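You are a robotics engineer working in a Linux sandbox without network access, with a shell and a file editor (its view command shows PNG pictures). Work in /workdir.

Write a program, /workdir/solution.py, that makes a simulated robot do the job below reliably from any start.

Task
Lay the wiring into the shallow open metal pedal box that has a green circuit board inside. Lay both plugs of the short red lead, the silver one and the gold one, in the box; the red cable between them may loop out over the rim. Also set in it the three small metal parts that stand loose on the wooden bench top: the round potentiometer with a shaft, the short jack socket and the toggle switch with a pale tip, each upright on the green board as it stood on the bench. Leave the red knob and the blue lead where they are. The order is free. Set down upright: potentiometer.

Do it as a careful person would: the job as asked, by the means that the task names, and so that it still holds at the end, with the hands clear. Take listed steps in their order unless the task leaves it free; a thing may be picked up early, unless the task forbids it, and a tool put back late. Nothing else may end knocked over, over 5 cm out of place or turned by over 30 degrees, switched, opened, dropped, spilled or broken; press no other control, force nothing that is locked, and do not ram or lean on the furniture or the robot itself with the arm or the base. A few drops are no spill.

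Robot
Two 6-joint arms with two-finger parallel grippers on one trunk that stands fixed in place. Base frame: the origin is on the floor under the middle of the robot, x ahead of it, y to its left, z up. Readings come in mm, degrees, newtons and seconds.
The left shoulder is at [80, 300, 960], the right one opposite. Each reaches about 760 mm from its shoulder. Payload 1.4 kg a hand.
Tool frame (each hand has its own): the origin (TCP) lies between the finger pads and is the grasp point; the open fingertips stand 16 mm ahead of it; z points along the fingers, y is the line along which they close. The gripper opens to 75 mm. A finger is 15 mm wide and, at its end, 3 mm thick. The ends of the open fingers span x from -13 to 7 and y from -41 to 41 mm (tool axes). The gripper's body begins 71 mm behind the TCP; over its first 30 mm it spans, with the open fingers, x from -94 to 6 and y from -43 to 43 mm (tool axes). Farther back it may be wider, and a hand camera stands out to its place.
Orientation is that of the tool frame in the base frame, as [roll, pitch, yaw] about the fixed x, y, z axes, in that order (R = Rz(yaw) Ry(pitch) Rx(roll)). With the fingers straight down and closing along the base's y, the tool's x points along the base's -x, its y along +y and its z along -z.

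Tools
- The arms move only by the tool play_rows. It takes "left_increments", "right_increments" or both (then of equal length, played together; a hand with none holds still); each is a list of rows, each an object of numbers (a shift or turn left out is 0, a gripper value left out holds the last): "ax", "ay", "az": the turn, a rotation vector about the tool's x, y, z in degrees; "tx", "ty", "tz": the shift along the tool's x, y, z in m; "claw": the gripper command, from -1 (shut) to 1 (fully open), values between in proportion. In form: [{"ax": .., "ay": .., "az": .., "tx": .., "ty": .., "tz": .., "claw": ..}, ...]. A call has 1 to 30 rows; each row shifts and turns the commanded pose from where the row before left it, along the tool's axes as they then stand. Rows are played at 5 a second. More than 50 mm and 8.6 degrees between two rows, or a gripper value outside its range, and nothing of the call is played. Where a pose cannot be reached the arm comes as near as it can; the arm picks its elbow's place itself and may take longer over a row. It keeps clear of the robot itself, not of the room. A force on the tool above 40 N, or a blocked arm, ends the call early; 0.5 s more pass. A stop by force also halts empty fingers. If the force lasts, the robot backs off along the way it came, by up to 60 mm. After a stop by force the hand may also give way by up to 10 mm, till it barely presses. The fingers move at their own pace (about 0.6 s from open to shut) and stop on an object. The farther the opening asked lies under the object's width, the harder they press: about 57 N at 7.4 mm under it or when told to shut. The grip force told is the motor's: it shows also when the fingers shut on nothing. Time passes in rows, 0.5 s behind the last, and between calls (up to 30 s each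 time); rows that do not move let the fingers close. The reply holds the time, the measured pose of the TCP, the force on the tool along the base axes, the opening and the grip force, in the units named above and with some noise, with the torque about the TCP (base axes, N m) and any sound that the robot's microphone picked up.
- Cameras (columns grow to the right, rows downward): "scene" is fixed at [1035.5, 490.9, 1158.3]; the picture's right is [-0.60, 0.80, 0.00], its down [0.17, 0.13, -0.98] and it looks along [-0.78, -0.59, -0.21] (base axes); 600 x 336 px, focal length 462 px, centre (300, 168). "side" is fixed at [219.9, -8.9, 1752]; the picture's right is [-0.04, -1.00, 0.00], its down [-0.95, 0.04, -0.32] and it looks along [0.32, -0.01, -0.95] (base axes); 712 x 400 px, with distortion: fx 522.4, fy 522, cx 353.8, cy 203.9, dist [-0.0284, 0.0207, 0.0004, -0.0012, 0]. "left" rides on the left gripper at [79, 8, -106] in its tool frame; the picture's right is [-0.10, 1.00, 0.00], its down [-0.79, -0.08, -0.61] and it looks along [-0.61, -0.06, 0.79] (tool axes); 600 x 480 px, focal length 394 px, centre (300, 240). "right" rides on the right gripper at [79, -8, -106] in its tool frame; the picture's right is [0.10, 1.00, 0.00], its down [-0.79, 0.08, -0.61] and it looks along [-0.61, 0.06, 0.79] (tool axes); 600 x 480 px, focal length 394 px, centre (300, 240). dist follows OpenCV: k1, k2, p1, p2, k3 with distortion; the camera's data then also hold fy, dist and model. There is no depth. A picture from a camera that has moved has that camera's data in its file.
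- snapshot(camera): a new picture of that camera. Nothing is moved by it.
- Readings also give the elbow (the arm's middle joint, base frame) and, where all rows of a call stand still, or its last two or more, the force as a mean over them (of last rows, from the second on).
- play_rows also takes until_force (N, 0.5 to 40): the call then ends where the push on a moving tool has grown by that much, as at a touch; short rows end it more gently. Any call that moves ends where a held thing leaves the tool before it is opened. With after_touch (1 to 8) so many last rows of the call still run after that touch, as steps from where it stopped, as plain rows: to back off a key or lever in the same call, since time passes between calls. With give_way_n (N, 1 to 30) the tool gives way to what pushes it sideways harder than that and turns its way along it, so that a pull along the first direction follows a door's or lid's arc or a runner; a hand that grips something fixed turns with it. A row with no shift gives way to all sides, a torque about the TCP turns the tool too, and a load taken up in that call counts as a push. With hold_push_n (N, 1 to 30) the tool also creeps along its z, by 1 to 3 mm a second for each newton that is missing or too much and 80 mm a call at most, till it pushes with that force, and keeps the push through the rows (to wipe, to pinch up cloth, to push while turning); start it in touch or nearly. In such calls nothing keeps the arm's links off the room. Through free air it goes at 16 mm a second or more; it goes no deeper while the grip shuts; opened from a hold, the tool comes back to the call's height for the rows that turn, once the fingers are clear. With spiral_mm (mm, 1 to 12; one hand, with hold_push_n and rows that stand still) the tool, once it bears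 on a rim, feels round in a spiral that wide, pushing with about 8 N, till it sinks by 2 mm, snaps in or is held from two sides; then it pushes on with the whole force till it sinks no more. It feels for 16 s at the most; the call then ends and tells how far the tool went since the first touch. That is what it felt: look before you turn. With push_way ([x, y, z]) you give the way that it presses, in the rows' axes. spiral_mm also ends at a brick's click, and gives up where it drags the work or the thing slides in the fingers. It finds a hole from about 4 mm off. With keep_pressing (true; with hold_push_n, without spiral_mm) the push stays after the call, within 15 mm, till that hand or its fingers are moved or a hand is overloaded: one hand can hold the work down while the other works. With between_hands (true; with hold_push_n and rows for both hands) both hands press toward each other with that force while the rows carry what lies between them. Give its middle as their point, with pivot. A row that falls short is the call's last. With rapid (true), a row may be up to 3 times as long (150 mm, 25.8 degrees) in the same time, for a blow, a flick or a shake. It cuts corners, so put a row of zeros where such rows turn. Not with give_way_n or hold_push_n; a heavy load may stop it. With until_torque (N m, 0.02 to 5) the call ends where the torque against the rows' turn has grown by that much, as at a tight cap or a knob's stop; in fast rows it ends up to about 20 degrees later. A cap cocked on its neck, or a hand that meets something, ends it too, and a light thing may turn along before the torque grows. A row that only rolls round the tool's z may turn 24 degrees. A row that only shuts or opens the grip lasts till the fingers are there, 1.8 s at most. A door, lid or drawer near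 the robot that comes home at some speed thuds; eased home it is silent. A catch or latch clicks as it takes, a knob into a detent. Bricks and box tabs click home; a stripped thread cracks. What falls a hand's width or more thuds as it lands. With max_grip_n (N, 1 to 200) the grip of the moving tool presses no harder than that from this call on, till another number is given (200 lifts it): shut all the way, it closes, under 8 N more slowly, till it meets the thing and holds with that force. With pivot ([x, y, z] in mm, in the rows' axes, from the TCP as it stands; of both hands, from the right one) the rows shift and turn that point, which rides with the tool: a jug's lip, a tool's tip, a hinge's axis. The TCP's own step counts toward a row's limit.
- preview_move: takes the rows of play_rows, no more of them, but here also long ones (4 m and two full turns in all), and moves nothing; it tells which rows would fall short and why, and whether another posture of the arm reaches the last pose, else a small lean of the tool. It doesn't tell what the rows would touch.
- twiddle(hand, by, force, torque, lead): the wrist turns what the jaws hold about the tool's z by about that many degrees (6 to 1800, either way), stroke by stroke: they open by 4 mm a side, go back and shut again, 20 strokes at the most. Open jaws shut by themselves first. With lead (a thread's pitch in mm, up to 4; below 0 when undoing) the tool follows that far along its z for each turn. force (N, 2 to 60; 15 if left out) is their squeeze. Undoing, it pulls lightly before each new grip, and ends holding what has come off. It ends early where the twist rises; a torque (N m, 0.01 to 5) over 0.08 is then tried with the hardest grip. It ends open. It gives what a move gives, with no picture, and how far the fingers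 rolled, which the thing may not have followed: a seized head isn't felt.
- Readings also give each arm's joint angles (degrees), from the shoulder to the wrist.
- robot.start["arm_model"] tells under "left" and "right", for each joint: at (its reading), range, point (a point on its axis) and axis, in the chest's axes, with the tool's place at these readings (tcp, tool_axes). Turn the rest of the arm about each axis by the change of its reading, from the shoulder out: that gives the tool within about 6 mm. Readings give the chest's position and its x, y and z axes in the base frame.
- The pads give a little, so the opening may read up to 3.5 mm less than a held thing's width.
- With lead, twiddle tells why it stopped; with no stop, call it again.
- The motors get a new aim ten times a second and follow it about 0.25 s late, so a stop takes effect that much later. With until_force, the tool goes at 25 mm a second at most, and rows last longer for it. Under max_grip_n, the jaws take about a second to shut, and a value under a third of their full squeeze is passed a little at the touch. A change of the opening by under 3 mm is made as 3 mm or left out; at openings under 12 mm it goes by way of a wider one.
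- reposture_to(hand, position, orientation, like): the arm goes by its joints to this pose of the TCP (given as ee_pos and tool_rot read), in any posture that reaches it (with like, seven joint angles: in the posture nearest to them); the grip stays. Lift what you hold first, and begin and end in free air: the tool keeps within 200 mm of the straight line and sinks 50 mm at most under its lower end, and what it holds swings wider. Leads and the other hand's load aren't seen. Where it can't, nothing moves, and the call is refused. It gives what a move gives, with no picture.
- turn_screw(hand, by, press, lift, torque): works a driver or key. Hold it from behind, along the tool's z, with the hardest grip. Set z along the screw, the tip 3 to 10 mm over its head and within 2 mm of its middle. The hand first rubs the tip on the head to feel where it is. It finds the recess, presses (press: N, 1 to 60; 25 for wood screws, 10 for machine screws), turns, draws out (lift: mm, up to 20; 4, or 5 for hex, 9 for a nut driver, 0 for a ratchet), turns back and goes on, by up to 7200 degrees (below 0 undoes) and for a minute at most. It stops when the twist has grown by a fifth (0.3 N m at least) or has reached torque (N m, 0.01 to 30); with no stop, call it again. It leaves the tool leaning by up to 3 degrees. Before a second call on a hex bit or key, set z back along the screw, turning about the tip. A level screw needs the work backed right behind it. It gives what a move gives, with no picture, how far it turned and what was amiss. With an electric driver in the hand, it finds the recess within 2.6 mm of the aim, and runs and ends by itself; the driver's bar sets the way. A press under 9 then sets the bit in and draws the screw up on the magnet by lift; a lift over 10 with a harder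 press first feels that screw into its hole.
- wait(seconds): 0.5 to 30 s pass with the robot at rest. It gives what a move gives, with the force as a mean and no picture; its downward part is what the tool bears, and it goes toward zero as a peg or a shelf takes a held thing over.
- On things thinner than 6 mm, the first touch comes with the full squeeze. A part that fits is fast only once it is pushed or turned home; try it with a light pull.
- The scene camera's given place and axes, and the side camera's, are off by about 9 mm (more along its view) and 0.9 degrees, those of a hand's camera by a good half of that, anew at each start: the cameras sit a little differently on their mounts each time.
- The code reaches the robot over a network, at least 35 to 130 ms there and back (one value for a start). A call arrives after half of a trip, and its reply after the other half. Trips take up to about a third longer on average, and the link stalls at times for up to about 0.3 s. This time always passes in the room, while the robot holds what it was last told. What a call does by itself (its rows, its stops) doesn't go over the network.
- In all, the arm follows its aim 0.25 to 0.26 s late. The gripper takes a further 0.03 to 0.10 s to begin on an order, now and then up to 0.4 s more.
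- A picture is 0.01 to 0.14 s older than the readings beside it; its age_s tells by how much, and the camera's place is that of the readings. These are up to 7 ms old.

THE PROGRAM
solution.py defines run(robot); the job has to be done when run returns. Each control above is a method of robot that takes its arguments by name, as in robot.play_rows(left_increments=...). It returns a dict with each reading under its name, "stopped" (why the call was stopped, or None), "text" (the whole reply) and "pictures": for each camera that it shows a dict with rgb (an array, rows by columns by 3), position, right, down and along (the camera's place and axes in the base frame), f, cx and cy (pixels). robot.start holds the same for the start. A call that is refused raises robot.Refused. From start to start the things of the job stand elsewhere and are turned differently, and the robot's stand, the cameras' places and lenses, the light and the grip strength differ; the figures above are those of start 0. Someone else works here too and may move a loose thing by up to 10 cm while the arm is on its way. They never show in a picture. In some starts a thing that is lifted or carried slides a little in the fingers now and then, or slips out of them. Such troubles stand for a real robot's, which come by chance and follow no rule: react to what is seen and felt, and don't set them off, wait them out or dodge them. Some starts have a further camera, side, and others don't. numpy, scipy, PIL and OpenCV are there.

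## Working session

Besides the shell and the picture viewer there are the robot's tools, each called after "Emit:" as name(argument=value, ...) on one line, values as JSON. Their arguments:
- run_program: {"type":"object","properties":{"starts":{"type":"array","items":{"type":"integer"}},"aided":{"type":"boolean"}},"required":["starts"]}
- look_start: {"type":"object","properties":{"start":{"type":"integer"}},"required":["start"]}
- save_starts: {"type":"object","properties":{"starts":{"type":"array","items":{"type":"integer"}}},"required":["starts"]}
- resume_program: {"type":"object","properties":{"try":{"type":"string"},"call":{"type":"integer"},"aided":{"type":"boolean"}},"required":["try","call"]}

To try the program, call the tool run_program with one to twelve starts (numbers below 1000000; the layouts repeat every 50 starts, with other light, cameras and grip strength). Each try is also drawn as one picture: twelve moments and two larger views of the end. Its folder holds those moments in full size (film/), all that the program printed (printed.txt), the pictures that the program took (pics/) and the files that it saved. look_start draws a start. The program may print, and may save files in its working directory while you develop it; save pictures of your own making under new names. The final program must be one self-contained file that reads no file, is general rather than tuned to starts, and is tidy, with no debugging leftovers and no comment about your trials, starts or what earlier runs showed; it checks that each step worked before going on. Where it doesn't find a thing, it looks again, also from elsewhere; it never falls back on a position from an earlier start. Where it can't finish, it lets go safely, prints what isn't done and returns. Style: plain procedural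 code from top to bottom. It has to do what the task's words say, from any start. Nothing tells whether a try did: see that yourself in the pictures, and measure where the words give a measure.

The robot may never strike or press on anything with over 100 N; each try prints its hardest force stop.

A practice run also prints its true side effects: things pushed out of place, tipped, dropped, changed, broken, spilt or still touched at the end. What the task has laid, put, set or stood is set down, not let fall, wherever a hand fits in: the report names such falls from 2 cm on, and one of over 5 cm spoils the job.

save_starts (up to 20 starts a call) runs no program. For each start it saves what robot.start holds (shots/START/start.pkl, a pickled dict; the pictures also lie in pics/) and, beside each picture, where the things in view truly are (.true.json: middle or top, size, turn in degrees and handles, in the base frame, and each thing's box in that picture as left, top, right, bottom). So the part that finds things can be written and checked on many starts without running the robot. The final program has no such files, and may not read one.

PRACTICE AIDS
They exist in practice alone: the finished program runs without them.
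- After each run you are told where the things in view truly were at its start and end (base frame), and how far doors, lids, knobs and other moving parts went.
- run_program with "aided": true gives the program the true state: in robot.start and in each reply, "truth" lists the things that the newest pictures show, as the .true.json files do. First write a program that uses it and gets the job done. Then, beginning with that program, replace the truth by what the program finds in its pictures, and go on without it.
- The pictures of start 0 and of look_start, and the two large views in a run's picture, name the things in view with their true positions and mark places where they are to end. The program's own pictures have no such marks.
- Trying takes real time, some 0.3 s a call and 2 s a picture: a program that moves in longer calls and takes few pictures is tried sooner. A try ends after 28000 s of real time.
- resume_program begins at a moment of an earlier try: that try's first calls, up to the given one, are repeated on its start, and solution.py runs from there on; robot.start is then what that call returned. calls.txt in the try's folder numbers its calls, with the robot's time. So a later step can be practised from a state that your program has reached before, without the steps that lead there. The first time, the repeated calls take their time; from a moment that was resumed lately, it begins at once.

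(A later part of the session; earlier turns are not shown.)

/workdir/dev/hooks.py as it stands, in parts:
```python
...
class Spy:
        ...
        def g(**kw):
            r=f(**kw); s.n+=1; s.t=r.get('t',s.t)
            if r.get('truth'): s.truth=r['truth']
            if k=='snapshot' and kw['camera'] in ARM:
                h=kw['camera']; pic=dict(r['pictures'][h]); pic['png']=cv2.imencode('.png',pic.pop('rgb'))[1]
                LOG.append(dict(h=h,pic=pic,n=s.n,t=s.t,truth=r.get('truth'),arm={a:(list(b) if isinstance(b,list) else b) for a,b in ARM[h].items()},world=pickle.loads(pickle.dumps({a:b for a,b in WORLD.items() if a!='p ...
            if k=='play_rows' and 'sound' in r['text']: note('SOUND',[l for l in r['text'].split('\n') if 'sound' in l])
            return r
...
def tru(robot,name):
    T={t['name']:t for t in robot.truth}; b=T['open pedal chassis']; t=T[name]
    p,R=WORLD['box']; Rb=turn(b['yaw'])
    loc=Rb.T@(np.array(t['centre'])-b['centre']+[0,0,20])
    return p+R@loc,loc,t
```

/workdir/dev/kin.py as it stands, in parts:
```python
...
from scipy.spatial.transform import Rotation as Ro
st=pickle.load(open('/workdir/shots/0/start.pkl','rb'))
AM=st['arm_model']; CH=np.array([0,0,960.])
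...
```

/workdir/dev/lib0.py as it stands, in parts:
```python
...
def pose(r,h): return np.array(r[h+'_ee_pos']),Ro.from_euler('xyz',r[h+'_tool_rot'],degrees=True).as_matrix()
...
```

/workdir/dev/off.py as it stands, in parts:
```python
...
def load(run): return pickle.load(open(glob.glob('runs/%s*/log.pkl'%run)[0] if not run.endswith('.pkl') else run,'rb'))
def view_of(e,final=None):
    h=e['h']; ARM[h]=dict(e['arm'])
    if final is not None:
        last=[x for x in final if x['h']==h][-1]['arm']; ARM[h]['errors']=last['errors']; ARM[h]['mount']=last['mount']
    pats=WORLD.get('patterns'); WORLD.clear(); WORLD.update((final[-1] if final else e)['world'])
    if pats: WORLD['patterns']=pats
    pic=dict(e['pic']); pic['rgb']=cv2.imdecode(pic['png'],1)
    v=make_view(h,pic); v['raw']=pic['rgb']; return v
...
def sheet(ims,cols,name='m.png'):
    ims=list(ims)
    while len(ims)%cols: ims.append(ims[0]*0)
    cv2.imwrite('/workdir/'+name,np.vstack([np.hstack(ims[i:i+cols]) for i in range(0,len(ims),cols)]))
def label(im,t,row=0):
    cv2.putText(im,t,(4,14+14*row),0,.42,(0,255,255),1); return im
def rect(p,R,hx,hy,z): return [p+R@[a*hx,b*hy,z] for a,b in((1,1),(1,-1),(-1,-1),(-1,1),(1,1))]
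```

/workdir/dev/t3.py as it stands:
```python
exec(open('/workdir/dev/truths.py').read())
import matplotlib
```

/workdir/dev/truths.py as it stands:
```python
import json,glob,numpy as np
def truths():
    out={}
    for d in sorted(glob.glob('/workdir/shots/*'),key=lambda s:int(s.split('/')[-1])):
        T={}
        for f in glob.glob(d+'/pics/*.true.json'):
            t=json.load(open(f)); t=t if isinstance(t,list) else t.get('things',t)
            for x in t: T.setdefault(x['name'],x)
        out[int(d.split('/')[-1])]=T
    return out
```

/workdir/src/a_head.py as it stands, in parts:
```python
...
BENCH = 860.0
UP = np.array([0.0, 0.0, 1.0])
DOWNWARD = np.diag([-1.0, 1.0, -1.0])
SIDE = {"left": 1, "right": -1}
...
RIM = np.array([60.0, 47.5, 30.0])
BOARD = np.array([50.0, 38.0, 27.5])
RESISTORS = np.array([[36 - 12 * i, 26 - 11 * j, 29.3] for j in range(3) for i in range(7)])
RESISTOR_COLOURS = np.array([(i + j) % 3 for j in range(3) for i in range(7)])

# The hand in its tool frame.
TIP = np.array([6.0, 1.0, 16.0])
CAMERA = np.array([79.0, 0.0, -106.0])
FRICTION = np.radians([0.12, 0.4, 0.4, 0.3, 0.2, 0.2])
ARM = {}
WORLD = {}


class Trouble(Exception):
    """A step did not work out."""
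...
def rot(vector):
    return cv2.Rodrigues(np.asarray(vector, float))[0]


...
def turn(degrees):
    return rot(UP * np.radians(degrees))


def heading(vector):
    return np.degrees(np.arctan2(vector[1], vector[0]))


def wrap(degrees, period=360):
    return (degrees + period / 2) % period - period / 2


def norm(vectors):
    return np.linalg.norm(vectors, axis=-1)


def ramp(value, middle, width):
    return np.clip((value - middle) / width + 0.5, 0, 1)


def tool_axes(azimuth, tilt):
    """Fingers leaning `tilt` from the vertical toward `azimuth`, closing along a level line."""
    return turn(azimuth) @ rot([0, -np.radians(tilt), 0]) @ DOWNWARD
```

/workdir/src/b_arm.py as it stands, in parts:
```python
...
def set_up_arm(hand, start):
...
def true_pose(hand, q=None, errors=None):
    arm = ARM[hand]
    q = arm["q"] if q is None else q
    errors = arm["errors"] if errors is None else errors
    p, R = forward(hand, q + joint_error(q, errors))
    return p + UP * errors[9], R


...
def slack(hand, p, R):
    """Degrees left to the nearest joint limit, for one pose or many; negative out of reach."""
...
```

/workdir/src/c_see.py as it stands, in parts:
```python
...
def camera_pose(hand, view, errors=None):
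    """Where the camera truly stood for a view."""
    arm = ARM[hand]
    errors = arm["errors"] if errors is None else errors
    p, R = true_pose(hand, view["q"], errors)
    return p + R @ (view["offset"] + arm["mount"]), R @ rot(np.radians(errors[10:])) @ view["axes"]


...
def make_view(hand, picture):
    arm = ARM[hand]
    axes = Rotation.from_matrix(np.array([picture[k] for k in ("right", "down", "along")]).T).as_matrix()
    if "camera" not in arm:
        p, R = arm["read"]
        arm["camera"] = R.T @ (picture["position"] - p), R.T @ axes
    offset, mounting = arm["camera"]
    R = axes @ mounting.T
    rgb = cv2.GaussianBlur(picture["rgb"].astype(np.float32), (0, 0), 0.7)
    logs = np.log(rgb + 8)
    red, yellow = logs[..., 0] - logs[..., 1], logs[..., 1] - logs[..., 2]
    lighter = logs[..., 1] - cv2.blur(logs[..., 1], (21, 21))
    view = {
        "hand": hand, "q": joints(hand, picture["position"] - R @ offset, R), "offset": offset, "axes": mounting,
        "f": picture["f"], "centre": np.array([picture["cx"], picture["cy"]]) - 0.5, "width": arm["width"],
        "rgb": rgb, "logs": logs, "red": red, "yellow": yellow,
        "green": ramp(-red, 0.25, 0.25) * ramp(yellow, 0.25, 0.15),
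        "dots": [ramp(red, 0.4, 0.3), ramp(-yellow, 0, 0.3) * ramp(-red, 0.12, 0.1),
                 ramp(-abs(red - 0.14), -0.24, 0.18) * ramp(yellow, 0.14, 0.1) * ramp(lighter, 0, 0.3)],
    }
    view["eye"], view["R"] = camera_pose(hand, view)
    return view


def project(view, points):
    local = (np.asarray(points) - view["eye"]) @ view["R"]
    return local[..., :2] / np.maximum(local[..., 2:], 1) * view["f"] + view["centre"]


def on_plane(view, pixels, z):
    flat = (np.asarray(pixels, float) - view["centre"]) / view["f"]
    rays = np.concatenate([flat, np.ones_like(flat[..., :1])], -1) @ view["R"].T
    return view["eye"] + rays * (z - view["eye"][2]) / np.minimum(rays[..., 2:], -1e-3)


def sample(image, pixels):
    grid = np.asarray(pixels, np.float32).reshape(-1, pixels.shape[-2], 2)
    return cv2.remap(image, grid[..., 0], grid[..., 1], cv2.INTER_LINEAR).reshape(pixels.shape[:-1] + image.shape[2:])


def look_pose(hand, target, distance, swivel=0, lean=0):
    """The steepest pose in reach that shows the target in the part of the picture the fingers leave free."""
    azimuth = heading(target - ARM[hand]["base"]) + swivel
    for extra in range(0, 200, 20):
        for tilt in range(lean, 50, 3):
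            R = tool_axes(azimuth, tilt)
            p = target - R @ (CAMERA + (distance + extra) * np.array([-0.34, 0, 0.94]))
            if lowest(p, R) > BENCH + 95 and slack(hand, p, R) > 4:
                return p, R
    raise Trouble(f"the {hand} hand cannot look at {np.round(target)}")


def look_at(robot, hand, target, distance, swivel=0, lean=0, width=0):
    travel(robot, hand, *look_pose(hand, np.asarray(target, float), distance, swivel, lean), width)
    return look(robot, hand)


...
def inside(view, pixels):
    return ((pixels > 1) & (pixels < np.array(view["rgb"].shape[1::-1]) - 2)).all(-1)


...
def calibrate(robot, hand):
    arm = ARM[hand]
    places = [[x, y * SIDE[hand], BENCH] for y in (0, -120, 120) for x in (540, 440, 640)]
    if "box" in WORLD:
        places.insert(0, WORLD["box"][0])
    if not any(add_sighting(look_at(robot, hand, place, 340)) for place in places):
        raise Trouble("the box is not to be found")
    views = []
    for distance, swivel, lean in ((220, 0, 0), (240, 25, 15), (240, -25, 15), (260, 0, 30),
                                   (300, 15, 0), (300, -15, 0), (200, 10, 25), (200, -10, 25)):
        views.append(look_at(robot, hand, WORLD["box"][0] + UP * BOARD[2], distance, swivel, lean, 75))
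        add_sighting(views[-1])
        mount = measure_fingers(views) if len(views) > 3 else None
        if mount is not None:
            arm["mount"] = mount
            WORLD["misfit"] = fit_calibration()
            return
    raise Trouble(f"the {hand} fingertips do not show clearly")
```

```bash
cd /workdir && python3 - <<'E'
s=open('src/a_head.py').read()
s=s.replace('''# The hand in its tool frame.
TIP = np.array([6.0, 1.0, 16.0])
''','''POSTS = np.array([[-30.0, -22.0, 40.0], [30.0, -22.0, 40.0]])

# Each thing is a stack of cylinders (from, to, radius, colour) along its axis; its pose is
# (origin, axis). Cues are places on the axis whose colour gives it away. It is gripped at
# `grip` on the axis, where it is `width` thick, and needs `room` beside a plug's fingers.
THINGS = {
    "jack": {
        "shape": [(0, 3.7, 8.5, "brown"), (3.7, 16, 4.4, "grey"), (9, 11, 6.4, "metal"), (16, 16.1, 2.95, "dark")],
        "cues": [(14, "grey"), (2, "brown")], "grip": 16.5, "width": 9.5, "room": 23},
    "potentiometer": {
        "shape": [(0, 11, 11.8, "metal"), (11, 19, 4.4, "brass"), (19, 30, 2.85, "grey")],
        "cues": [(16, "brass"), (29, "grey")], "grip": 25.5, "width": 6, "room": 28},
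    "toggle": {
        "shape": [(0, 16, 10.5, None), (16, 23, 5.55, "metal"), (23, 40, 3.5, "pale")],
        "cues": [(27, "pale"), (37, "pale")], "grip": 32, "width": 7.5, "room": 34},
    "silver plug": {
        "shape": [(-48, -20, 3.1, "grey"), (-20, 19.5, 7.3, "grey"), (19.5, 30, 4, "dark"), (30, 38, 2.8, "red")],
        "cues": [(37, "red"), (0, "grey"), (-35, "grey")], "grip": 2, "width": 15, "room": 24},
    "gold plug": {
        "shape": [(-48, -20, 3.1, "grey"), (-20, 19.5, 7.3, "brass"), (19.5, 30, 4, "dark"), (30, 38, 2.8, "red")],
        "cues": [(37, "red"), (0, "brass"), (-35, "grey")], "grip": 2, "width": 15, "room": 24},
}
PLUGS = ("silver plug", "gold plug")
PLUG_RADIUS = 7.5

# The hand in its tool frame.
TIP = np.array([6.0, 1.0, 16.0])
PAD = np.array([-3.0, 0.0, 8.0])
PAD_END = np.array([2.5, 0.0, 12.5])
''')
s=s.replace('''RESISTOR_COLOURS = np.array([(i + j) % 3 for j in range(3) for i in range(7)])

POSTS''','''RESISTOR_COLOURS = np.array([(i + j) % 3 for j in range(3) for i in range(7)])
POSTS''')
s=s.replace('''WORLD = {}
''','''WORLD = {}
SEEN = {}
RANDOM = np.random.default_rng(0)
''')
s=s.replace('''def tool_axes(azimuth, tilt):
    """Fingers leaning `tilt` from the vertical toward `azimuth`, closing along a level line."""
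    return turn(azimuth) @ rot([0, -np.radians(tilt), 0]) @ DOWNWARD
''','''def tool_axes(azimuth, tilt, lean=0):
    """Fingers pointing `tilt` from the vertical toward `azimuth`; `lean` rolls them about that way."""
    angles = np.stack(np.broadcast_arrays(azimuth, lean, -tilt), -1)
    return Rotation.from_euler("ZXY", angles, degrees=True).as_matrix() @ DOWNWARD
''')
s=s.replace('''def ramp(''','''def unit(vectors):
    return vectors / (norm(vectors)[..., None] + 1e-9)


def level(degrees):
    """Level unit vectors with these headings."""
    angle = np.radians(degrees)
    return np.stack([np.cos(angle), np.sin(angle), np.zeros_like(angle)], -1)


def angle_between(a, b):
    return np.degrees(np.arccos(np.clip((a * b).sum(-1), -1, 1)))


def ramp(''')
open('src/a_head.py','w').write(s)
s=open('src/c_see.py').read()
s=s.replace('''    view["eye"], view["R"] = camera_pose(hand, view)
    return view
''','''    view["eye"], view["R"] = camera_pose(hand, view)
    view["colours"], view["edges"] = colour_maps(red, yellow, logs[..., 1]), edge_maps(rgb)
    return view


def colour_maps(red, yellow, light):
    """How well each pixel fits each colour, judged against the wood in the same picture."""
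    wood = (abs(red - 0.33) < 0.22) & (abs(yellow - 0.47) < 0.27)
    wood |= wood.mean() < 0.01
    red, yellow, light = (image - np.median(image[wood]) for image in (red, yellow, light))
    plain = ramp(red, -0.55, 0.2) * ramp(yellow, -0.65, 0.2) * ramp(-red, -0.1, 0.15)
    grey = ramp(-red - yellow, 0.25, 0.25) * plain * ramp(light, -1.1, 0.4)
    return {
        "wood": ramp(-np.hypot(red, yellow), -0.16, 0.1) * ramp(light, -1.1, 0.4),
        "grey": grey, "metal": np.maximum(grey, 0.4 * plain), "pale": grey * ramp(light, -0.5, 0.6),
        "brass": ramp(yellow, 0.15, 0.2) * ramp(-abs(red - 0.05), -0.3, 0.15),
        "brown": ramp(red, -0.03, 0.15) * ramp(-red, -0.45, 0.2) * ramp(-light, 0.4, 0.4),
        "dark": ramp(-light, 0.5, 0.5) * plain, "red": ramp(red, 0.35, 0.3),
    }


def edge_maps(rgb):
    """Each pixel's edge as a vector of twice its direction, sharp and blurred."""
    red, green, blue = cv2.split(np.log(rgb + 20))
    layers = np.dstack([(red + green + blue) / 3, 1.5 * (red - green), 1.5 * (green - blue)])
    gx, gy = (cv2.Sobel(layers, cv2.CV_32F, *order, scale=1 / 8) for order in ((1, 0), (0, 1)))
    xx, yy, xy = (gx * gx).sum(-1), (gy * gy).sum(-1), (gx * gy).sum(-1)
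    sharp = np.dstack([yy - xx, -2 * xy]) / (xx + yy + 0.03 ** 2)[..., None]
    return sharp, cv2.GaussianBlur(sharp, (0, 0), 1.8)
''')
s=s.replace('''"rgb": rgb, "logs": logs, "red": red, "yellow": yellow,
        "green"''','''"rgb": rgb, "green"''')
s=s.replace("def look_pose(hand, target, distance, swivel=0, lean=0):","def look_pose(hand, target, distance, swivel=0, least_tilt=0):").replace("range(lean, 50, 3)","range(least_tilt, 50, 3)")
s=s.replace("swivel=0, lean=0, width=0):","swivel=0, least_tilt=0, width=0):").replace("distance, swivel, lean), width)","distance, swivel, least_tilt), width)")
s=s.replace("for distance, swivel, lean in","for distance, swivel, tilt in").replace("distance, swivel, lean, 75)","distance, swivel, tilt, 75)")
open('src/c_see.py','w').write(s)
E
cat > src/d_find.py <<'E'


# ---------------------------------------------------------------- finding the things

def probes(name):
    """Points on a thing's outline with their directions, and points on each cylinder's skin.

    They are given along the picture's plane, toward the camera and along the thing's axis.
    """
    thing = THINGS[name]
    if "probes" not in thing:
        points, tangents, skins = [], [], []
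        for low, high, radius, colour in thing["shape"]:
            if colour is None:
                continue
            count = int((high - low) / 2.5)
            for z, side in itertools.product(np.linspace(low, high, 2 * count + 1)[1::2], (-1, 1)):
                points.append([side * radius, 0, z])
                tangents.append(UP)
            for z, angle in itertools.product((low, high), np.linspace(5, 365, int(radius / 1.6 + 1.5) * 4, False)):
                points.append(radius * level(angle) + UP * z)
                tangents.append(level(angle + 90))
            skin = [radius * level(np.r_[55, 90, 125]) + UP * z for z in np.linspace(low, high, 7)[1::2] if count]
            skin += [0.7 * radius * level(np.arange(0, 360, 60)) + UP * z for z in (low - 0.1, high + 0.1)]
            skins.append((np.vstack(skin).astype(np.float32), colour))
        thing["probes"] = np.float32(points), np.float32(tangents), skins
    return thing["probes"]


def unhidden(name, points, rise):
    """Which probes the thing does not hide itself; `rise` is the view's share along its axis."""
    rise = np.where(abs(rise) < 1e-3, 1e-3, rise).astype(np.float32)[:, None]
    run = np.sqrt(np.maximum(1 - rise * rise, 1e-6))
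    across, toward, z = points.T
    free = True
    for low, high, radius, _ in THINGS[name]["shape"]:
        half = np.sqrt(np.maximum((radius - 0.3) ** 2 - across ** 2, 0))
        first, second = (low - z) / rise, (high - z) / rise
        enter = np.maximum(np.maximum(np.minimum(first, second), (-half - toward) / run), 0)
        free &= np.minimum(np.maximum(first, second), (half - toward) / run) - enter < 0.3
    return free


def match(view, name, p, u, blurred=False):
    """How well the thing's outline and colours agree with the picture at each of many poses, 0 to 1."""
    points, tangents, skins = probes(name)
    origin, axis = np.float32((p - view["eye"]) @ view["R"]), np.float32(u @ view["R"])
    side = unit(np.cross(origin, axis))
    frame = np.stack([side, np.cross(side, axis), axis], 1)
    rise = -(axis * unit(origin)).sum(1)

    def flatten(places):
        local = origin[:, None] + places @ frame
        return local[..., :2] / np.maximum(local[..., 2:], 1)

    flat, way = flatten(points), tangents @ frame
    dx, dy = np.moveaxis(way[..., :2] - flat * way[..., 2:], -1, 0)
    length = np.hypot(dx, dy) + 1e-6
    edge = sample(view["edges"][blurred], flat * view["f"] + view["centre"])
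    weight = unhidden(name, points, rise) / length
    outline = (weight * (edge[..., 0] * (dx * dx - dy * dy) + 2 * edge[..., 1] * dx * dy)).sum(1)
    score = np.maximum(outline / (weight * length ** 2).sum(1), 0)
    for skin, colour in skins:
        free = unhidden(name, skin, rise)
        fits = sample(view["colours"][colour], flatten(skin) * view["f"] + view["centre"])
        score *= np.clip(((fits * free).sum(1) + 0.6) / (free.sum(1) + 1) / 0.6, 0.1, 1) ** (1 / len(skins))
    return score


def refine(view, name, p, u, shift=(3, 3, 1.5), lean=(0, 0, 0)):
    """Best pose near a guess, with its score; `shift` and `lean` are how far origin and axis may be off."""
    scale = np.r_[shift, np.radians(lean)]
    middle, spread = np.zeros(6), np.eye(6)
    for step in range(10):
        tries = middle + RANDOM.normal(size=(400 if step < 2 else 150, 6)) @ spread.T
        tries[0] = middle
        ps, us = p + tries[:, :3] * scale[:3], unit(u + tries[:, 3:] * scale[3:])
        scores = match(view, name, ps, us, blurred=step < 3)
        order = np.argsort(0.004 * (tries ** 2).sum(1) - scores)
        best = tries[order[:20]]
        spread = np.linalg.cholesky((best - middle).T @ (best - middle) / 20 + 1e-3 * np.eye(6))
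        middle = best[:8].mean(0)
    return ps[order[0]], us[order[0]], scores[order[0]]


def rest_poses(name):
    """Heights of the origin over the floor, with the axes the thing may have there."""
    if name in PLUGS:
        return [(PLUG_RADIUS, axis) for axis in level(np.arange(0, 360, 8))]
    return [(0, UP)]


def search(view, name, floor, middle, radius):
    """The best pose of a thing resting on a floor within `radius` of a place, with its score."""
    grid = np.mgrid[-radius:radius:2.5, -radius:radius:2.5, :1].reshape(3, -1).T
    grid = grid[norm(grid) < radius] + np.r_[middle[:2], floor]
    grid = grid[inside(view, project(view, grid + UP * 8)) & (norm(grid - view["eye"]) < 480)]
    if len(grid) and floor < BENCH + 10:
        grid = grid[over_box(grid) < 0]
    if len(grid) and floor < BENCH + 10:
        around = project(view, grid[:, None] + 24 * level(np.arange(0, 360, 30)))
        grid = grid[sample(view["colours"]["wood"], around).mean(1) > 0.35]
    cues = [(z, cv2.dilate(view["colours"][colour], np.ones((7, 7)))) for z, colour in THINGS[name]["cues"]]
    poses = [np.zeros((0, 6))]
    for height, axis in rest_poses(name):
        places = grid + UP * height
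        for z, colour in cues:
            places = places[sample(colour, project(view, places[:, None] + z * axis))[:, 0] > 0.5]
        poses.append(np.c_[places, np.tile(axis, (len(places), 1))])
    poses = np.vstack(poses)
    found = [(None, None, 0)]
    if len(poses):
        chunks = np.array_split(poses, len(poses) // 2000 + 1)
        scores = np.concatenate([match(view, name, chunk[:, :3], chunk[:, 3:], blurred=True) for chunk in chunks])
        while len(found) < 5 and scores.max() > 0.08:
            p, u = poses[scores.argmax()].reshape(2, 3)
            found.append(refine(view, name, p, u, (2, 2, 1.5), (4, 4, 1) if name in PLUGS else (0, 0, 0)))
            scores[norm(poses[:, :3] - p) < 8] = 0
    return max(found, key=lambda pose: pose[2])


def over_box(points):
    """How far places lie inside the box's rim; negative outside."""
    p, R = WORLD["box"]
    return (RIM[:2] - abs((points - p) @ R)[..., :2]).min(-1)
E
python3 - <<'E'
s=open('/workdir/src/c_see.py').read()
s=s.replace('''    grid = np.asarray(pixels, np.float32).reshape(-1, pixels.shape[-2], 2)
    return cv2.remap(image, grid[..., 0], grid[..., 1], cv2.INTER_LINEAR).reshape(pixels.shape[:-1] + image.shape[2:])
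''','''    """The image's values at any array of pixel places; zero outside the picture."""
    count = pixels.size // 2
    grid = np.resize(np.float32(pixels), (count // 256 + 1, 256, 2))
    values = cv2.remap(image, grid, None, cv2.INTER_LINEAR).reshape((-1,) + image.shape[2:])
    return values[:count].reshape(pixels.shape[:-1] + image.shape[2:])
''')
open('/workdir/src/c_see.py','w').write(s)
E
cat > dev/t9.py <<'E'
exec(open('/workdir/dev/off.py').read())
import time
NAMES={'jack':'spare jack','potentiometer':'potentiometer','toggle':'spare toggle','silver plug':'red lead silver plug','gold plug':'red lead gold plug'}
def T(e,n): return {t['name']:t for t in e['truth']}.get(NAMES[n])
for run in sys.argv[1:]:
  L=load(run)
  for e in L:
    if e['tag'] not in('survey',''): continue
    v=view_of(e,L); out=[]
    for name in THINGS:
        t0=time.time(); p,u,s=search(v,name,BENCH,v['eye']+[200,0,0],350); t=T(e,name)
        vis=t is not None and inside(v,project(v,t['centre'])) 
        err=norm((p-t['centre'])[:2]) if p is not None and t else -1
        out.append('%s %s %.2f e%.0f d%.0f %.1fs'%(name[:4],'V' if vis else '-',s,err,norm(t['centre']-v['eye']) if t else 0,time.time()-t0))
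    print(e['n'],e['h'][0],' | '.join(out))
E
python3 dev/t9.py 010 011
```

```text
6 r jack V 0.43 e13 d442 0.2s | pote V 0.61 e12 d378 0.1s | togg V 0.43 e143 d398 0.1s | silv - 0.15 e321 d298 0.1s | gold - 0.00 e-1 d314 0.1s
8 r jack V 0.23 e395 d360 0.2s | pote - 0.00 e-1 d295 0.0s | togg V 0.62 e13 d292 0.1s | silv - 0.00 e-1 d197 0.1s | gold - 0.00 e-1 d224 0.1s
10 r jack V 0.17 e92 d416 0.1s | pote V 0.55 e14 d354 0.1s | togg V 0.52 e14 d321 0.1s | silv - 0.00 e-1 d181 0.1s | gold - 0.00 e-1 d190 0.1s
12 r jack - 0.23 e411 d324 0.2s | pote - 0.00 e-1 d260 0.0s | togg V 0.65 e11 d288 0.1s | silv - 0.00 e-1 d244 0.1s | gold - 0.00 e-1 d281 0.1s
14 r jack V 0.49 e11 d390 0.2s | pote V 0.55 e12 d324 0.1s | togg V 0.62 e14 d327 0.1s | silv - 0.00 e-1 d221 0.1s | gold - 0.00 e-1 d241 0.1s
17 l jack - 0.18 e370 d278 0.2s | pote - 0.00 e-1 d244 0.0s | togg V 0.65 e5 d320 0.1s | silv V 0.54 e9 d398 0.3s | gold V 0.00 e-1 d445 0.1s
19 l jack - 0.22 e372 d226 0.2s | pote - 0.00 e-1 d181 0.0s | togg V 0.67 e6 d245 0.1s | silv V 0.54 e10 d324 0.3s | gold V 0.36 e9 d374 0.2s
21 l jack - 0.22 e399 d283 0.2s | pote - 0.00 e-1 d222 0.0s | togg V 0.63 e4 d275 0.1s | silv - 0.10 e181 d278 0.1s | gold - 0.00 e-1 d321 0.1s
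23 l jack - 0.21 e365 d170 0.2s | pote - 0.00 e-1 d149 0.0s | togg V 0.16 e131 d210 0.0s | silv V 0.12 e25 d357 0.1s | gold V 0.00 e-1 d412 0.1s
25 l jack - 0.23 e373 d230 0.2s | pote - 0.00 e-1 d186 0.0s | togg V 0.70 e4 d256 0.1s | silv V 0.54 e10 d335 0.3s | gold V 0.42 e12 d385 0.2s
27 l jack - 0.24 e362 d232 0.2s | pote - 0.00 e-1 d209 0.0s | togg V 0.70 e3 d295 0.1s | silv - 0.00 e-1 d410 0.1s | gold - 0.00 e-1 d462 0.1s
29 l jack V 0.68 e6 d313 0.2s | pote V 0.66 e5 d288 0.1s | togg V 0.58 e7 d382 0.1s | silv V 0.50 e4 d467 0.2s | gold V 0.00 e-1 d514 0.1s
31 l jack V 0.71 e6 d341 0.1s | pote V 0.59 e6 d337 0.1s | togg V 0.56 e9 d442 0.1s | silv - 0.00 e-1 d563 0.1s | gold - 0.00 e-1 d613 0.1s
33 l jack V 0.43 e4 d265 0.1s | pote - 0.00 e-1 d278 0.0s | togg V 0.69 e7 d366 0.1s | silv - 0.00 e-1 d528 0.1s | gold - 0.00 e-1 d582 0.1s
6 r jack V 0.46 e7 d436 0.2s | pote V 0.60 e6 d372 0.1s | togg V 0.24 e162 d391 0.1s | silv - 0.00 e-1 d294 0.1s | gold - 0.00 e-1 d311 0.1s
8 r jack - 0.23 e397 d354 0.2s | pote - 0.00 e-1 d290 0.0s | togg V 0.60 e7 d285 0.1s | silv - 0.00 e-1 d196 0.1s | gold - 0.00 e-1 d224 0.1s
10 r jack V 0.18 e86 d411 0.1s | pote V 0.54 e6 d349 0.1s | togg V 0.52 e8 d315 0.0s | silv - 0.00 e-1 d180 0.1s | gold - 0.00 e-1 d190 0.1s
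12 r jack - 0.23 e411 d321 0.2s | pote - 0.00 e-1 d258 0.0s | togg V 0.65 e5 d283 0.1s | silv - 0.10 e181 d243 0.1s | gold - 0.00 e-1 d279 0.1s
14 r jack V 0.47 e6 d385 0.2s | pote V 0.54 e6 d320 0.1s | togg V 0.59 e6 d320 0.1s | silv - 0.00 e-1 d218 0.1s | gold - 0.00 e-1 d240 0.1s
16 r jack - 0.12 e385 d529 0.2s | pote - 0.00 e-1 d463 0.0s | togg V 0.44 e12 d459 0.1s | silv V 0.57 e13 d303 0.3s | gold V 0.67 e13 d296 0.2s
51 r jack - 0.16 e419 d528 0.2s | pote - 0.00 e-1 d461 0.0s | togg V 0.24 e233 d459 0.1s | silv V 0.17 e103 d390 0.2s | gold V 0.64 e8 d363 0.1s
88 r jack V 0.48 e7 d375 0.2s | pote - 0.22 e7 d310 0.1s | togg V 0.58 e7 d308 0.1s | silv V 0.17 e152 d243 0.3s | gold V 0.00 e-1 d240 0.1s
```

```bash
cd /workdir && wc -l src/*.py dev/hooks.py && sed -n 1,110p src/a_head.py
```

```text
  116 src/a_head.py
  173 src/b_arm.py
  274 src/c_see.py
  125 src/d_find.py
   26 dev/hooks.py
  714 total
"""Lay the red lead's plugs in the pedal box and stand the three loose parts on its board.

Both hands first find the box and calibrate their arm and camera on the board's resistors.
Each thing is then found, gripped, carried, set down and checked with the hand cameras.
Lengths are mm and a pose is (position, rotation matrix). Heights count from BENCH; the
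calibration measures how each arm really stands to it.
"""
import itertools

import cv2
import numpy as np
from scipy.optimize import least_squares
from scipy.spatial.transform import Rotation

BENCH = 860.0
UP = np.array([0.0, 0.0, 1.0])
DOWNWARD = np.diag([-1.0, 1.0, -1.0])
SIDE = {"left": 1, "right": -1}

# The box in its own frame: half length, half width and height.
RIM = np.array([60.0, 47.5, 30.0])
BOARD = np.array([50.0, 38.0, 27.5])
RESISTORS = np.array([[36 - 12 * i, 26 - 11 * j, 29.3] for j in range(3) for i in range(7)])
RESISTOR_COLOURS = np.array([(i + j) % 3 for j in range(3) for i in range(7)])
POSTS = np.array([[-30.0, -22.0, 40.0], [30.0, -22.0, 40.0]])

# Each thing is a stack of cylinders (from, to, radius, colour) along its axis; its pose is
# (origin, axis). Cues are places on the axis whose colour gives it away. It is gripped at
# `grip` on the axis, where it is `width` thick, and needs `room` beside a plug's fingers.
THINGS = {
    "jack": {
        "shape": [(0, 3.7, 8.5, "brown"), (3.7, 16, 4.4, "grey"), (9, 11, 6.4, "metal"), (16, 16.1, 2.95, "dark")],
        "cues": [(14, "grey"), (2, "brown")], "grip": 16.5, "width": 9.5, "room": 23},
    "potentiometer": {
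        "shape": [(0, 11, 11.8, "metal"), (11, 19, 4.4, "brass"), (19, 30, 2.85, "grey")],
        "cues": [(16, "brass"), (29, "grey")], "grip": 25.5, "width": 6, "room": 28},
    "toggle": {
        "shape": [(0, 16, 10.5, None), (16, 23, 5.55, "metal"), (23, 40, 3.5, "pale")],
        "cues": [(27, "pale"), (37, "pale")], "grip": 32, "width": 7.5, "room": 34},
    "silver plug": {
        "shape": [(-48, -20, 3.1, "grey"), (-20, 19.5, 7.3, "grey"), (19.5, 30, 4, "dark"), (30, 38, 2.8, "red")],
        "cues": [(37, "red"), (0, "grey"), (-35, "grey")], "grip": 2, "width": 15, "room": 24},
    "gold plug": {
        "shape": [(-48, -20, 3.1, "grey"), (-20, 19.5, 7.3, "brass"), (19.5, 30, 4, "dark"), (30, 38, 2.8, "red")],
        "cues": [(37, "red"), (0, "brass"), (-35, "grey")], "grip": 2, "width": 15, "room": 24},
}
PLUGS = ("silver plug", "gold plug")
PLUG_RADIUS = 7.5

# The hand in its tool frame.
TIP = np.array([6.0, 1.0, 16.0])
PAD = np.array([-3.0, 0.0, 8.0])
PAD_END = np.array([2.5, 0.0, 12.5])
CAMERA = np.array([79.0, 0.0, -106.0])
FRICTION = np.radians([0.12, 0.4, 0.4, 0.3, 0.2, 0.2])

ARM = {}
WORLD = {}
SEEN = {}
RANDOM = np.random.default_rng(0)


class Trouble(Exception):
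    """A step did not work out."""


# ---------------------------------------------------------------- geometry

def rot(vector):
    return cv2.Rodrigues(np.asarray(vector, float))[0]


def unrot(R):
    return Rotation.from_matrix(R).as_rotvec()


def turn(degrees):
    return rot(UP * np.radians(degrees))


def heading(vector):
    return np.degrees(np.arctan2(vector[1], vector[0]))


def wrap(degrees, period=360):
    return (degrees + period / 2) % period - period / 2


def norm(vectors):
    return np.linalg.norm(vectors, axis=-1)


def unit(vectors):
    return vectors / (norm(vectors)[..., None] + 1e-9)


def level(degrees):
    """Level unit vectors with these headings."""
    angle = np.radians(degrees)
    return np.stack([np.cos(angle), np.sin(angle), np.zeros_like(angle)], -1)


def angle_between(a, b):
    return np.degrees(np.arccos(np.clip((a * b).sum(-1), -1, 1)))


def ramp(value, middle, width):
    return np.clip((value - middle) / width + 0.5, 0, 1)
```

```bash
cd /workdir && python3 - <<'E'
s=open('src/c_see.py').read()
s=s.replace('''    plain = ramp(red, -0.55, 0.2) * ramp(yellow, -0.65, 0.2) * ramp(-red, -0.1, 0.15)
''','''    plain = ramp(-abs(red + 0.22), -0.33, 0.15) * ramp(-abs(yellow + 0.25), -0.4, 0.15)
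''')
open('src/c_see.py','w').write(s)
s=open('src/a_head.py').read()
s=s.replace('SEEN = {}\n','SEEN = {}\nPLACED = []\n')
open('src/a_head.py','w').write(s)
E
cat > src/e_plan.py <<'E'


# ---------------------------------------------------------------- planning

def surface(name, p, u):
    """Points all over a thing."""
    side = unit(np.cross(u, [0.6, 0.7, 0.4]))
    ring = level(np.arange(0, 360, 45)) @ [side, np.cross(u, side), u]
    return np.vstack([p + z * u + radius * ring for low, high, radius, _ in THINGS[name]["shape"]
                      for z in np.linspace(low, high, int((high - low) / 8) + 2)])


def obstacles(without=None):
    """Points on the box and on all known things but one."""
    p, R = WORLD["box"]
    edge = np.array([[a, b] for a in np.linspace(-1, 1, 19) for b in (-1, 1)])
    walls = [np.c_[RIM[:2] * sides, np.full(len(edge), z)] for sides in (edge, edge[:, ::-1]) for z in (14, RIM[2])]
    points = p + np.vstack(walls + [POSTS + 3 * level(angle) for angle in (0, 90, 180, 270)]) @ R.T
    return np.vstack([points] + [surface(name, *SEEN[name]) for name in SEEN if name != without])


def beside(points, p, u, first, last):
    """Level distance of points from the stretch of the line p + s * u between two values of s."""
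    offset = points - p
    along = np.clip((offset * u).sum(-1), first, last)
    return norm((offset - along[..., None] * u)[..., :2])


def clear_height(start, end, without=None):
    """A height at which the hand passes over everything on its way."""
    points, way = obstacles(without), (end - start) * [1, 1, 0]
    near = beside(points, start, unit(way), 0, norm(way)) < 50
    return max(points[near, 2].max(initial=0), BENCH + 30) + 11


def hand_room(p, R, width, points):
    """Distance from the hand at each of many poses to the nearest of the points."""
    local = np.float32(points - p[:, None]) @ np.float32(R)
    x, y, z = np.moveaxis(local, -1, 0)
    back = np.interp(z, [-71, -48, -28, -3, 16], [-94, -90, -50, -25, -8])
    thickness = np.interp(z, [-50, -40, -3, 16], [32, 27, 8, 3])
    fingers = np.max([x - 7 - 40 * ramp(-z, 100, 20), 0.7 * (back - x),
                      0.9 * (abs(y) - width / 2 - thickness), z - TIP[2]], axis=0)
    return np.minimum(fingers, norm(local - CAMERA) - 17).min(1)


def plan_hand(hand, name, target, in_hand, width, misfit):
    """The pose of least cost that brings a point of the hand to a target: (cost, position, axes)."""
    swivel, tilt, lean = np.mgrid[-72:73:4, 24:59:2, -16:17:8].reshape(3, -1)
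    R = tool_axes(heading(target - ARM[hand]["base"]) + swivel, tilt, lean)
    p = target - R @ in_hand
    reach = np.minimum(slack(hand, p, R), slack(hand, p + UP * 24, R))
    cost = misfit(R, tilt) + 0.04 * abs(swivel) + 0.2 * abs(lean) + 0.3 * np.maximum(10 - reach, 0)
    cost[(reach < 0.5) | ((p + R @ CAMERA)[:, 2] < BENCH + 33)] = np.inf
    best = np.argsort(cost)[:700]
    room = hand_room(p[best], R[best], width, obstacles(name))
    cost = cost[best] + np.maximum(9 - room, 0) + 4 * np.maximum(3 - room, 0)
    if cost.min() == np.inf:
        raise Trouble(f"the {hand} arm does not reach {np.round(target)}")
    return cost.min(), p[best[cost.argmin()]], R[best[cost.argmin()]]


def pad(name):
    return PAD_END if name in PLUGS else PAD


def grip_point(name):
    p, u = SEEN[name]
    return p + u * THINGS[name]["grip"]


def plan_grasp(hand, name, wanted_tilt):
    """Axes and opening of the hand for gripping a thing across its axis."""
    u = SEEN[name][1]

    def misfit(R, tilt):
        skew = abs(angle_between(R[:, :, 1], u) - 90)
        return skew * (0.1 + skew / 50 if name in PLUGS else 2) + 0.03 * (tilt - wanted_tilt) ** 2

    plans = []
    for spare, penalty in ((22, 0), (15, 3), (9, 8)):
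        width = THINGS[name]["width"] + spare
        cost, _, R = plan_hand(hand, name, grip_point(name), pad(name), width, misfit)
        plans.append((cost + penalty, R, width))
    return min(plans, key=lambda plan: plan[0])[1:]


def plan_release(hand, name, origin, axis, p, u):
    """The pose of the hand that gives the thing in it the pose (p, u)."""
    now = true_pose(hand)[1]

    def misfit(R, _):
        return 0.05 * angle_between(R @ axis, u) ** 2 + 0.02 * angle_between(R[:, :, 1], now[:, 1])

    return plan_hand(hand, name, p, origin, THINGS[name]["width"] + 10, misfit)[1:]


def plan_tilt(hand, name, p, u):
    """The tilt at which to grip a thing so that the hand can give it the pose (p, u)."""
    def misfit(R, tilt):
        return 0.02 * (tilt - 36) ** 2 + abs(angle_between(R[:, :, 1], u) - 90)

    R = plan_hand(hand, name, p + u * THINGS[name]["grip"], pad(name), THINGS[name]["width"] + 10, misfit)[2]
    return angle_between(R[:, 2], -UP)


def layout_gaps(poses):
    """The gaps that arrangements of the five things leave to each other, the posts and the board's edge."""
    box, R = WORLD["box"]
    posts = box + POSTS @ R.T
    radius = {name: THINGS[name]["shape"][0][2] for name in THINGS if name not in PLUGS}

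    def inset(points, outline):
        return (outline[:2] - abs((points - box) @ R)[..., :2]).min(-1)

    def leftward(points):
        p, u = poses[PLUGS[0]]
        return np.cross(u, points - p)[..., 2]

    gaps = [-leftward(poses[PLUGS[1]][0]) - THINGS[PLUGS[1]]["room"]]
    for name, other in itertools.combinations(radius, 2):
        gaps.append(norm((poses[name][0] - poses[other][0])[..., :2]) - radius[name] - radius[other])
    for name in radius:
        p = poses[name][0]
        gaps += [inset(p, BOARD) - radius[name] + 1, leftward(p) - 5]
        gaps += [norm((p - post)[..., :2]) - radius[name] - 3 for post in posts]
    for plug in PLUGS:
        p, u = poses[plug]
        gaps += [inset(p + s * u, BOARD) - 3 for s in (-20, 20)] + [inset(p + s * u, RIM) - 5 for s in (-48, 30)]
        for post in posts:
            gaps += [beside(post, p, u, -6, 8) - 17, beside(post, p, u, -20, 20) - 10, beside(post, p, u, -48, 70) - 6]
        for name in radius:
            part = poses[name][0]
            gaps += [beside(part, p, u, -15, 5) - THINGS[name]["room"], beside(part, p, u, -48, 80) - radius[name] - 6]
    return np.array(np.broadcast_arrays(*gaps))


def plan_layout():
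    """Poses on the board for the things not yet placed, evolved to leave wide gaps within the arms' reach."""
    box, R = WORLD["box"]
    names = [name for name in THINGS if name not in PLACED]
    spread = np.r_[np.tile(BOARD[:2], len(names)), 45]
    genes = RANDOM.uniform(-1, 1, (4000, len(spread))) * spread
    for generation in range(45):
        if generation:
            parents = genes[RANDOM.choice(np.argsort(cost)[:150], 1200)]
            changes = RANDOM.normal(size=parents.shape) * (RANDOM.random(parents.shape) < 0.4)
            genes = parents + changes * spread * 0.4 * 0.93 ** generation
        poses = {name: SEEN[name] for name in PLACED}
        course = genes[:, -1] + 15
        cost = ((course - 8) / 45) ** 2
        for index, name in enumerate(names):
            p = box + genes[:, 2 * index:2 * index + 2] @ R[:, :2].T + UP * BOARD[2]
            if name in PLUGS:
                poses[name] = p + UP * PLUG_RADIUS, level(course)
                axes = tool_axes(course, 46)
                cost += np.maximum(22 - slack("right", p + UP * 32 - axes @ PAD_END, axes), 0) ** 2 / 150
            else:
                poses[name] = p, np.tile(UP, (len(p), 1))
                cost += np.maximum(norm((p - ARM["left"]["base"])[:, :2]) - 620, 0) ** 2 / 3000
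        if PLUGS[0] in PLACED:
            cost += (wrap(course - heading(SEEN[PLUGS[0]][1])) / 20) ** 2
        cost += np.logaddexp(0, (4 - layout_gaps(poses)) / 2.5).sum(0)
    return {name: (poses[name][0][cost.argmin()], poses[name][1][cost.argmin()]) for name in names}
E
cat > dev/t10.py <<'E'
exec(open('/workdir/dev/off.py').read()); exec(open('/workdir/dev/truths.py').read())
import time
NAMES={'jack':'spare jack','potentiometer':'potentiometer','toggle':'spare toggle','silver plug':'red lead silver plug','gold plug':'red lead gold plug'}
st=pickle.load(open('shots/0/start.pkl','rb'))
for h in SIDE: set_up_arm(h,st)
ims=[]
for s,T in truths().items():
    b=T['open pedal chassis']; WORLD['box']=(np.r_[b['centre'][:2],BENCH],turn(b['yaw'])); SEEN.clear(); PLACED.clear()
    for n,k in NAMES.items():
        if k in T: SEEN[n]=(np.r_[T[k]['centre'][:2],BENCH]+([12,0,7.5] if n in PLUGS else 0),level(0.) if n in PLUGS else UP)
    t0=time.time(); lay=plan_layout(); dt=time.time()-t0; g=layout_gaps(lay); out=[]
    for n in THINGS:
        h='right' if n in PLUGS else 'left'
        try:
            tilt=plan_tilt(h,n,*lay[n]); o='%s t%.0f'%(n[:3],tilt)
            if n in SEEN:
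                R,w=plan_grasp(h,n,tilt); p=grip_point(n)-R@pad(n)
                o+=' g%.0f sw%.0f w%.0f r%.0f'%(angle_between(R[:,2],-UP),heading(R[:,2])-heading(p-ARM[h]['base']),w-THINGS[n]['width'],hand_room(p[None],R[None],w,obstacles(n))[0])
                origin,axis=R.T@(SEEN[n][0]-p),R.T@SEEN[n][1]
                p,R=plan_release(h,n,origin,axis,*lay[n]); o+=' m%.0f r%.0f'%(angle_between(R@axis,lay[n][1]),hand_room(p[None],R[None],THINGS[n]['width']+10,obstacles(n))[0])
        except Trouble as e: o=n+' FAIL'
        out.append(o); SEEN[n]=lay[n]
    print(s,'%.1fs gap %.1f hd %.0f'%(dt,g.min(),heading(lay['gold plug'][1])),' | '.join(out))
    im=np.full((250,260,3),255,np.uint8); bp,bR=WORLD['box']; P=lambda q:(int(130-(q[1]-bp[1])*1.6),int(135-(q[0]-bp[0])*1.6))
    for hx,hy in (RIM[:2],BOARD[:2]): cv2.polylines(im,[np.array([P(q) for q in rect(bp,bR,hx,hy,0)])],True,(0,150,0),1)
    for q in POSTS: cv2.circle(im,P(bp+bR@q),4,(0,150,200),-1)
    for n,(p,u) in lay.items():
        if n in PLUGS:
            for lo,hi,r,_ in THINGS[n]['shape']: cv2.polylines(im,[np.array([P(q) for q in rect(p+u*(lo+hi)/2,turn(heading(u)),(hi-lo)/2,r,0)])],True,(0,0,0),1)
        else: cv2.circle(im,P(p),int(THINGS[n]['shape'][0][2]*1.6),(200,0,0),1); cv2.putText(im,n[0],P(p),0,.4,(0,0,0))
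    ims.append(label(im,str(s)))
sheet(ims,7)
E
python3 dev/t10.py
```

```text
0 0.5s gap 0.8 hd -2 jac t40 g40 sw-0 w22 r30 m0 r8 | pot t46 g46 sw-0 w22 r53 m0 r13 | tog t36 g38 sw0 w22 r9 m0 r13 | sil t40 g40 sw-12 w22 r23 m1 r4 | gol t43 g42 sw-8 w22 r125 m8 r3
1 0.5s gap -4.1 hd 1 jac t40 g40 sw-0 w22 r35 m4 r5 | pot t36 g36 sw0 w22 r17 m0 r10 | tog t34 g34 sw0 w22 r66 m0 r9 | sil t37 g36 sw-20 w22 r25 m1 r5 | gol t39 g38 sw-12 w22 r134 m5 r-1
2 0.5s gap 4.3 hd 10 jac t44 g44 sw49 w22 r10 m8 r4 | pot t46 g46 sw0 w22 r11 m0 r12 | tog t42 g42 sw0 w22 r103 m2 r9 | sil t38 g38 sw-16 w22 r24 m1 r8 | gol t36 g36 sw-8 w22 r72 m2 r5
3 0.4s gap 0.8 hd 24 jac t36 g36 sw0 w22 r19 m0 r9 | pot t36 g36 sw0 w22 r40 m0 r10 | tog t36 g36 sw0 w22 r150 m0 r14 | sil t36 g36 sw-16 w22 r25 m0 r4 | gol t43 g42 sw-8 w22 r105 m9 r3
4 0.4s gap -3.7 hd 6 jac t44 g44 sw-0 w22 r68 m4 r5 | pot t42 g42 sw0 w22 r148 m0 r9 | tog t40 g40 sw16 w22 r8 m2 r9 | sil t33 g32 sw-12 w22 r24 m3 r6 | gol t39 g38 sw-8 w22 r87 m4 r-0
5 0.5s gap -9.9 hd 34 jac t46 g46 sw-4 w22 r10 m0 r10 | pot t50 g48 sw4 w22 r10 m2 r9 | tog t44 g44 sw0 w22 r86 m0 r10 | sil t42 g42 sw-12 w22 r22 m4 r3 | gol t48 g46 sw-8 w22 r101 m6 r-4
6 0.5s gap 4.2 hd 4 jac t34 g34 sw0 w22 r52 m4 r6 | pot t36 g36 sw0 w22 r32 m0 r12 | tog t36 g40 sw-0 w22 r113 m0 r9 | sil t40 g40 sw-12 w22 r23 m2 r8 | gol t36 g36 sw-8 w22 r115 m2 r4
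8 0.4s gap 2.9 hd 43 jac t34 g34 sw-0 w22 r134 m2 r5 | pot t38 g38 sw-0 w22 r31 m0 r9 | tog t36 g42 sw0 w22 r37 m2 r9 | sil t44 g44 sw-20 w22 r23 m0 r7 | gol t46 g46 sw-12 w22 r106 m5 r3
9 0.5s gap -3.8 hd 9 jac t46 g46 sw0 w22 r67 m4 r5 | pot t44 g44 sw0 w22 r14 m0 r9 | tog t44 g44 sw-0 w22 r55 m0 r9 | sil t28 g28 sw-8 w22 r25 m3 r7 | gol t41 g40 sw0 w22 r93 m8 r-0
10 0.5s gap 1.7 hd -3 jac t46 g46 sw-0 w22 r38 m4 r5 | pot t44 g44 sw0 w22 r31 m0 r11 | tog t50 g50 sw0 w22 r97 m0 r8 | sil t41 g40 sw-12 w22 r23 m2 r6 | gol t39 g38 sw-8 w22 r129 m2 r2
11 0.5s gap 2.9 hd 21 jac t48 g46 sw0 w22 r11 m8 r3 | pot t48 g48 sw-0 w22 r20 m0 r9 | tog t54 g52 sw0 w22 r105 m2 r7 | sil t36 g36 sw-8 w22 r24 m0 r8 | gol t36 g36 sw-0 w22 r116 m1 r4
12 0.5s gap 0.2 hd 8 jac t36 g36 sw0 w22 r59 m0 r11 | pot t36 g36 sw0 w22 r42 m0 r14 | tog t36 g36 sw0 w22 r67 m0 r9 | sil t37 g36 sw-16 w22 r25 m0 r6 | gol t35 g34 sw-8 w22 r89 m1 r2
13 0.6s gap -4.6 hd 18 jac t34 g34 sw0 w22 r28 m4 r6 | pot t36 g36 sw0 w22 r66 m0 r10 | tog t36 g36 sw-0 w22 r104 m0 r9 | sil t36 g36 sw-16 w22 r25 m3 r3 | gol t39 g38 sw-8 w22 r88 m0 r-1
14 0.5s gap -2.8 hd 29 jac t36 g36 sw-0 w22 r86 m0 r9 | pot t36 g36 sw0 w22 r18 m0 r9 | tog t36 g36 sw0 w22 r25 m0 r9 | sil t34 g34 sw-16 w22 r25 m1 r3 | gol t37 g38 sw-8 w22 r135 m2 r-1
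15 0.5s gap -2.7 hd 29 jac t36 g36 sw-0 w22 r22 m0 r9 | pot t36 g36 sw-0 w22 r19 m0 r9 | tog t34 g34 sw0 w22 r29 m0 r9 | sil t36 g36 sw-16 w22 r25 m1 r3 | gol t37 g38 sw-8 w22 r94 m1 r-1
16 0.5s gap -3.5 hd 0 jac t46 g46 sw-0 w22 r87 m4 r6 | pot t42 g42 sw0 w22 r33 m0 r10 | tog t42 g42 sw-0 w22 r84 m2 r9 | sil t35 g34 sw-16 w22 r25 m2 r6 | gol t39 g38 sw-8 w22 r86 m7 r0
17 0.5s gap -9.7 hd 45 jac t36 g36 sw0 w22 r44 m0 r9 | pot t36 g36 sw0 w22 r67 m0 r11 | tog t34 g36 sw0 w22 r76 m0 r9 | sil t33 g32 sw-16 w22 r25 m2 r4 | gol t41 g40 sw-8 w22 r109 m8 r-4
18 0.6s gap 3.1 hd 34 jac t34 g34 sw0 w22 r16 m4 r6 | pot t36 g36 sw-0 w22 r17 m2 r9 | tog t34 g34 sw0 w22 r132 m2 r9 | sil t36 g36 sw-20 w22 r23 m1 r7 | gol t34 g34 sw-12 w22 r114 m3 r5
20 0.5s gap -9.4 hd 2 jac t36 g38 sw0 w22 r103 m0 r15 | pot t40 g40 sw-0 w22 r26 m0 r13 | tog t38 g40 sw0 w22 r51 m0 r8 | sil t37 g36 sw-20 w22 r25 m0 r5 | gol t34 g34 sw-12 w22 r83 m6 r-3
21 0.5s gap -9.8 hd 16 jac t36 g36 sw-0 w22 r30 m0 r14 | pot t40 g40 sw0 w22 r42 m2 r9 | tog t36 g36 sw0 w22 r73 m0 r9 | sil t36 g36 sw-16 w22 r25 m0 r4 | gol t44 g44 sw-8 w22 r109 m7 r-4
22 0.5s gap -10.7 hd 40 jac t40 g36 sw-0 w22 r95 m4 r7 | pot t36 g36 sw-0 w22 r13 m0 r11 | tog t32 g32 sw0 w22 r125 m2 r9 | sil t35 g35 sw-12 w22 r9 m0 r5 | gol t41 g40 sw-16 w22 r50 m7 r-4
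23 0.5s gap 0.5 hd 7 jac t36 g36 sw-0 w22 r9 m0 r9 | pot t36 g36 sw-0 w22 r86 m0 r12 | tog t36 g34 sw8 w22 r9 m0 r13 | sil t36 g36 sw-16 w22 r25 m1 r4 | gol t43 g42 sw-8 w22 r122 m4 r3
24 0.4s gap -2.6 hd 41 jac t34 g34 sw0 w22 r54 m4 r4 | pot t36 g36 sw-0 w22 r22 m0 r11 | tog t34 g34 sw0 w22 r10 m0 r9 | sil t37 g38 sw-16 w22 r14 m5 r7 | gol t37 g36 sw-8 w22 r68 m1 r-2
25 0.5s gap -3.5 hd 10 jac t50 g46 sw-0 w22 r48 m10 r3 | pot t52 g50 sw-0 w22 r10 m2 r10 | tog t44 g48 sw0 w22 r174 m0 r13 | sil t37 g36 sw-8 w22 r24 m0 r6 | gol t37 g38 sw-0 w22 r92 m9 r0
26 0.5s gap -2.9 hd 7 jac t40 g40 sw0 w22 r85 m4 r5 | pot t38 g38 sw-0 w22 r96 m0 r9 | tog t36 g44 sw0 w22 r12 m0 r9 | sil t26 g26 sw-8 w22 r25 m2 r6 | gol t39 g38 sw-0 w22 r131 m8 r-0
27 0.5s gap 3.5 hd -24 jac t40 g40 sw-0 w22 r23 m4 r6 | pot t36 g36 sw0 w22 r59 m0 r11 | tog t36 g36 sw0 w22 r27 m0 r11 | sil t40 g40 sw-20 w22 r23 m3 r7 | gol t36 g36 sw-12 w22 r83 m2 r4
29 0.5s gap -2.0 hd 34 jac t36 g36 sw-0 w22 r42 m0 r9 | pot t36 g36 sw-0 w22 r43 m0 r9 | tog t36 g36 sw0 w22 r115 m0 r10 | sil t36 g36 sw-20 w22 r23 m1 r3 | gol t37 g38 sw-12 w22 r82 m11 r1
```

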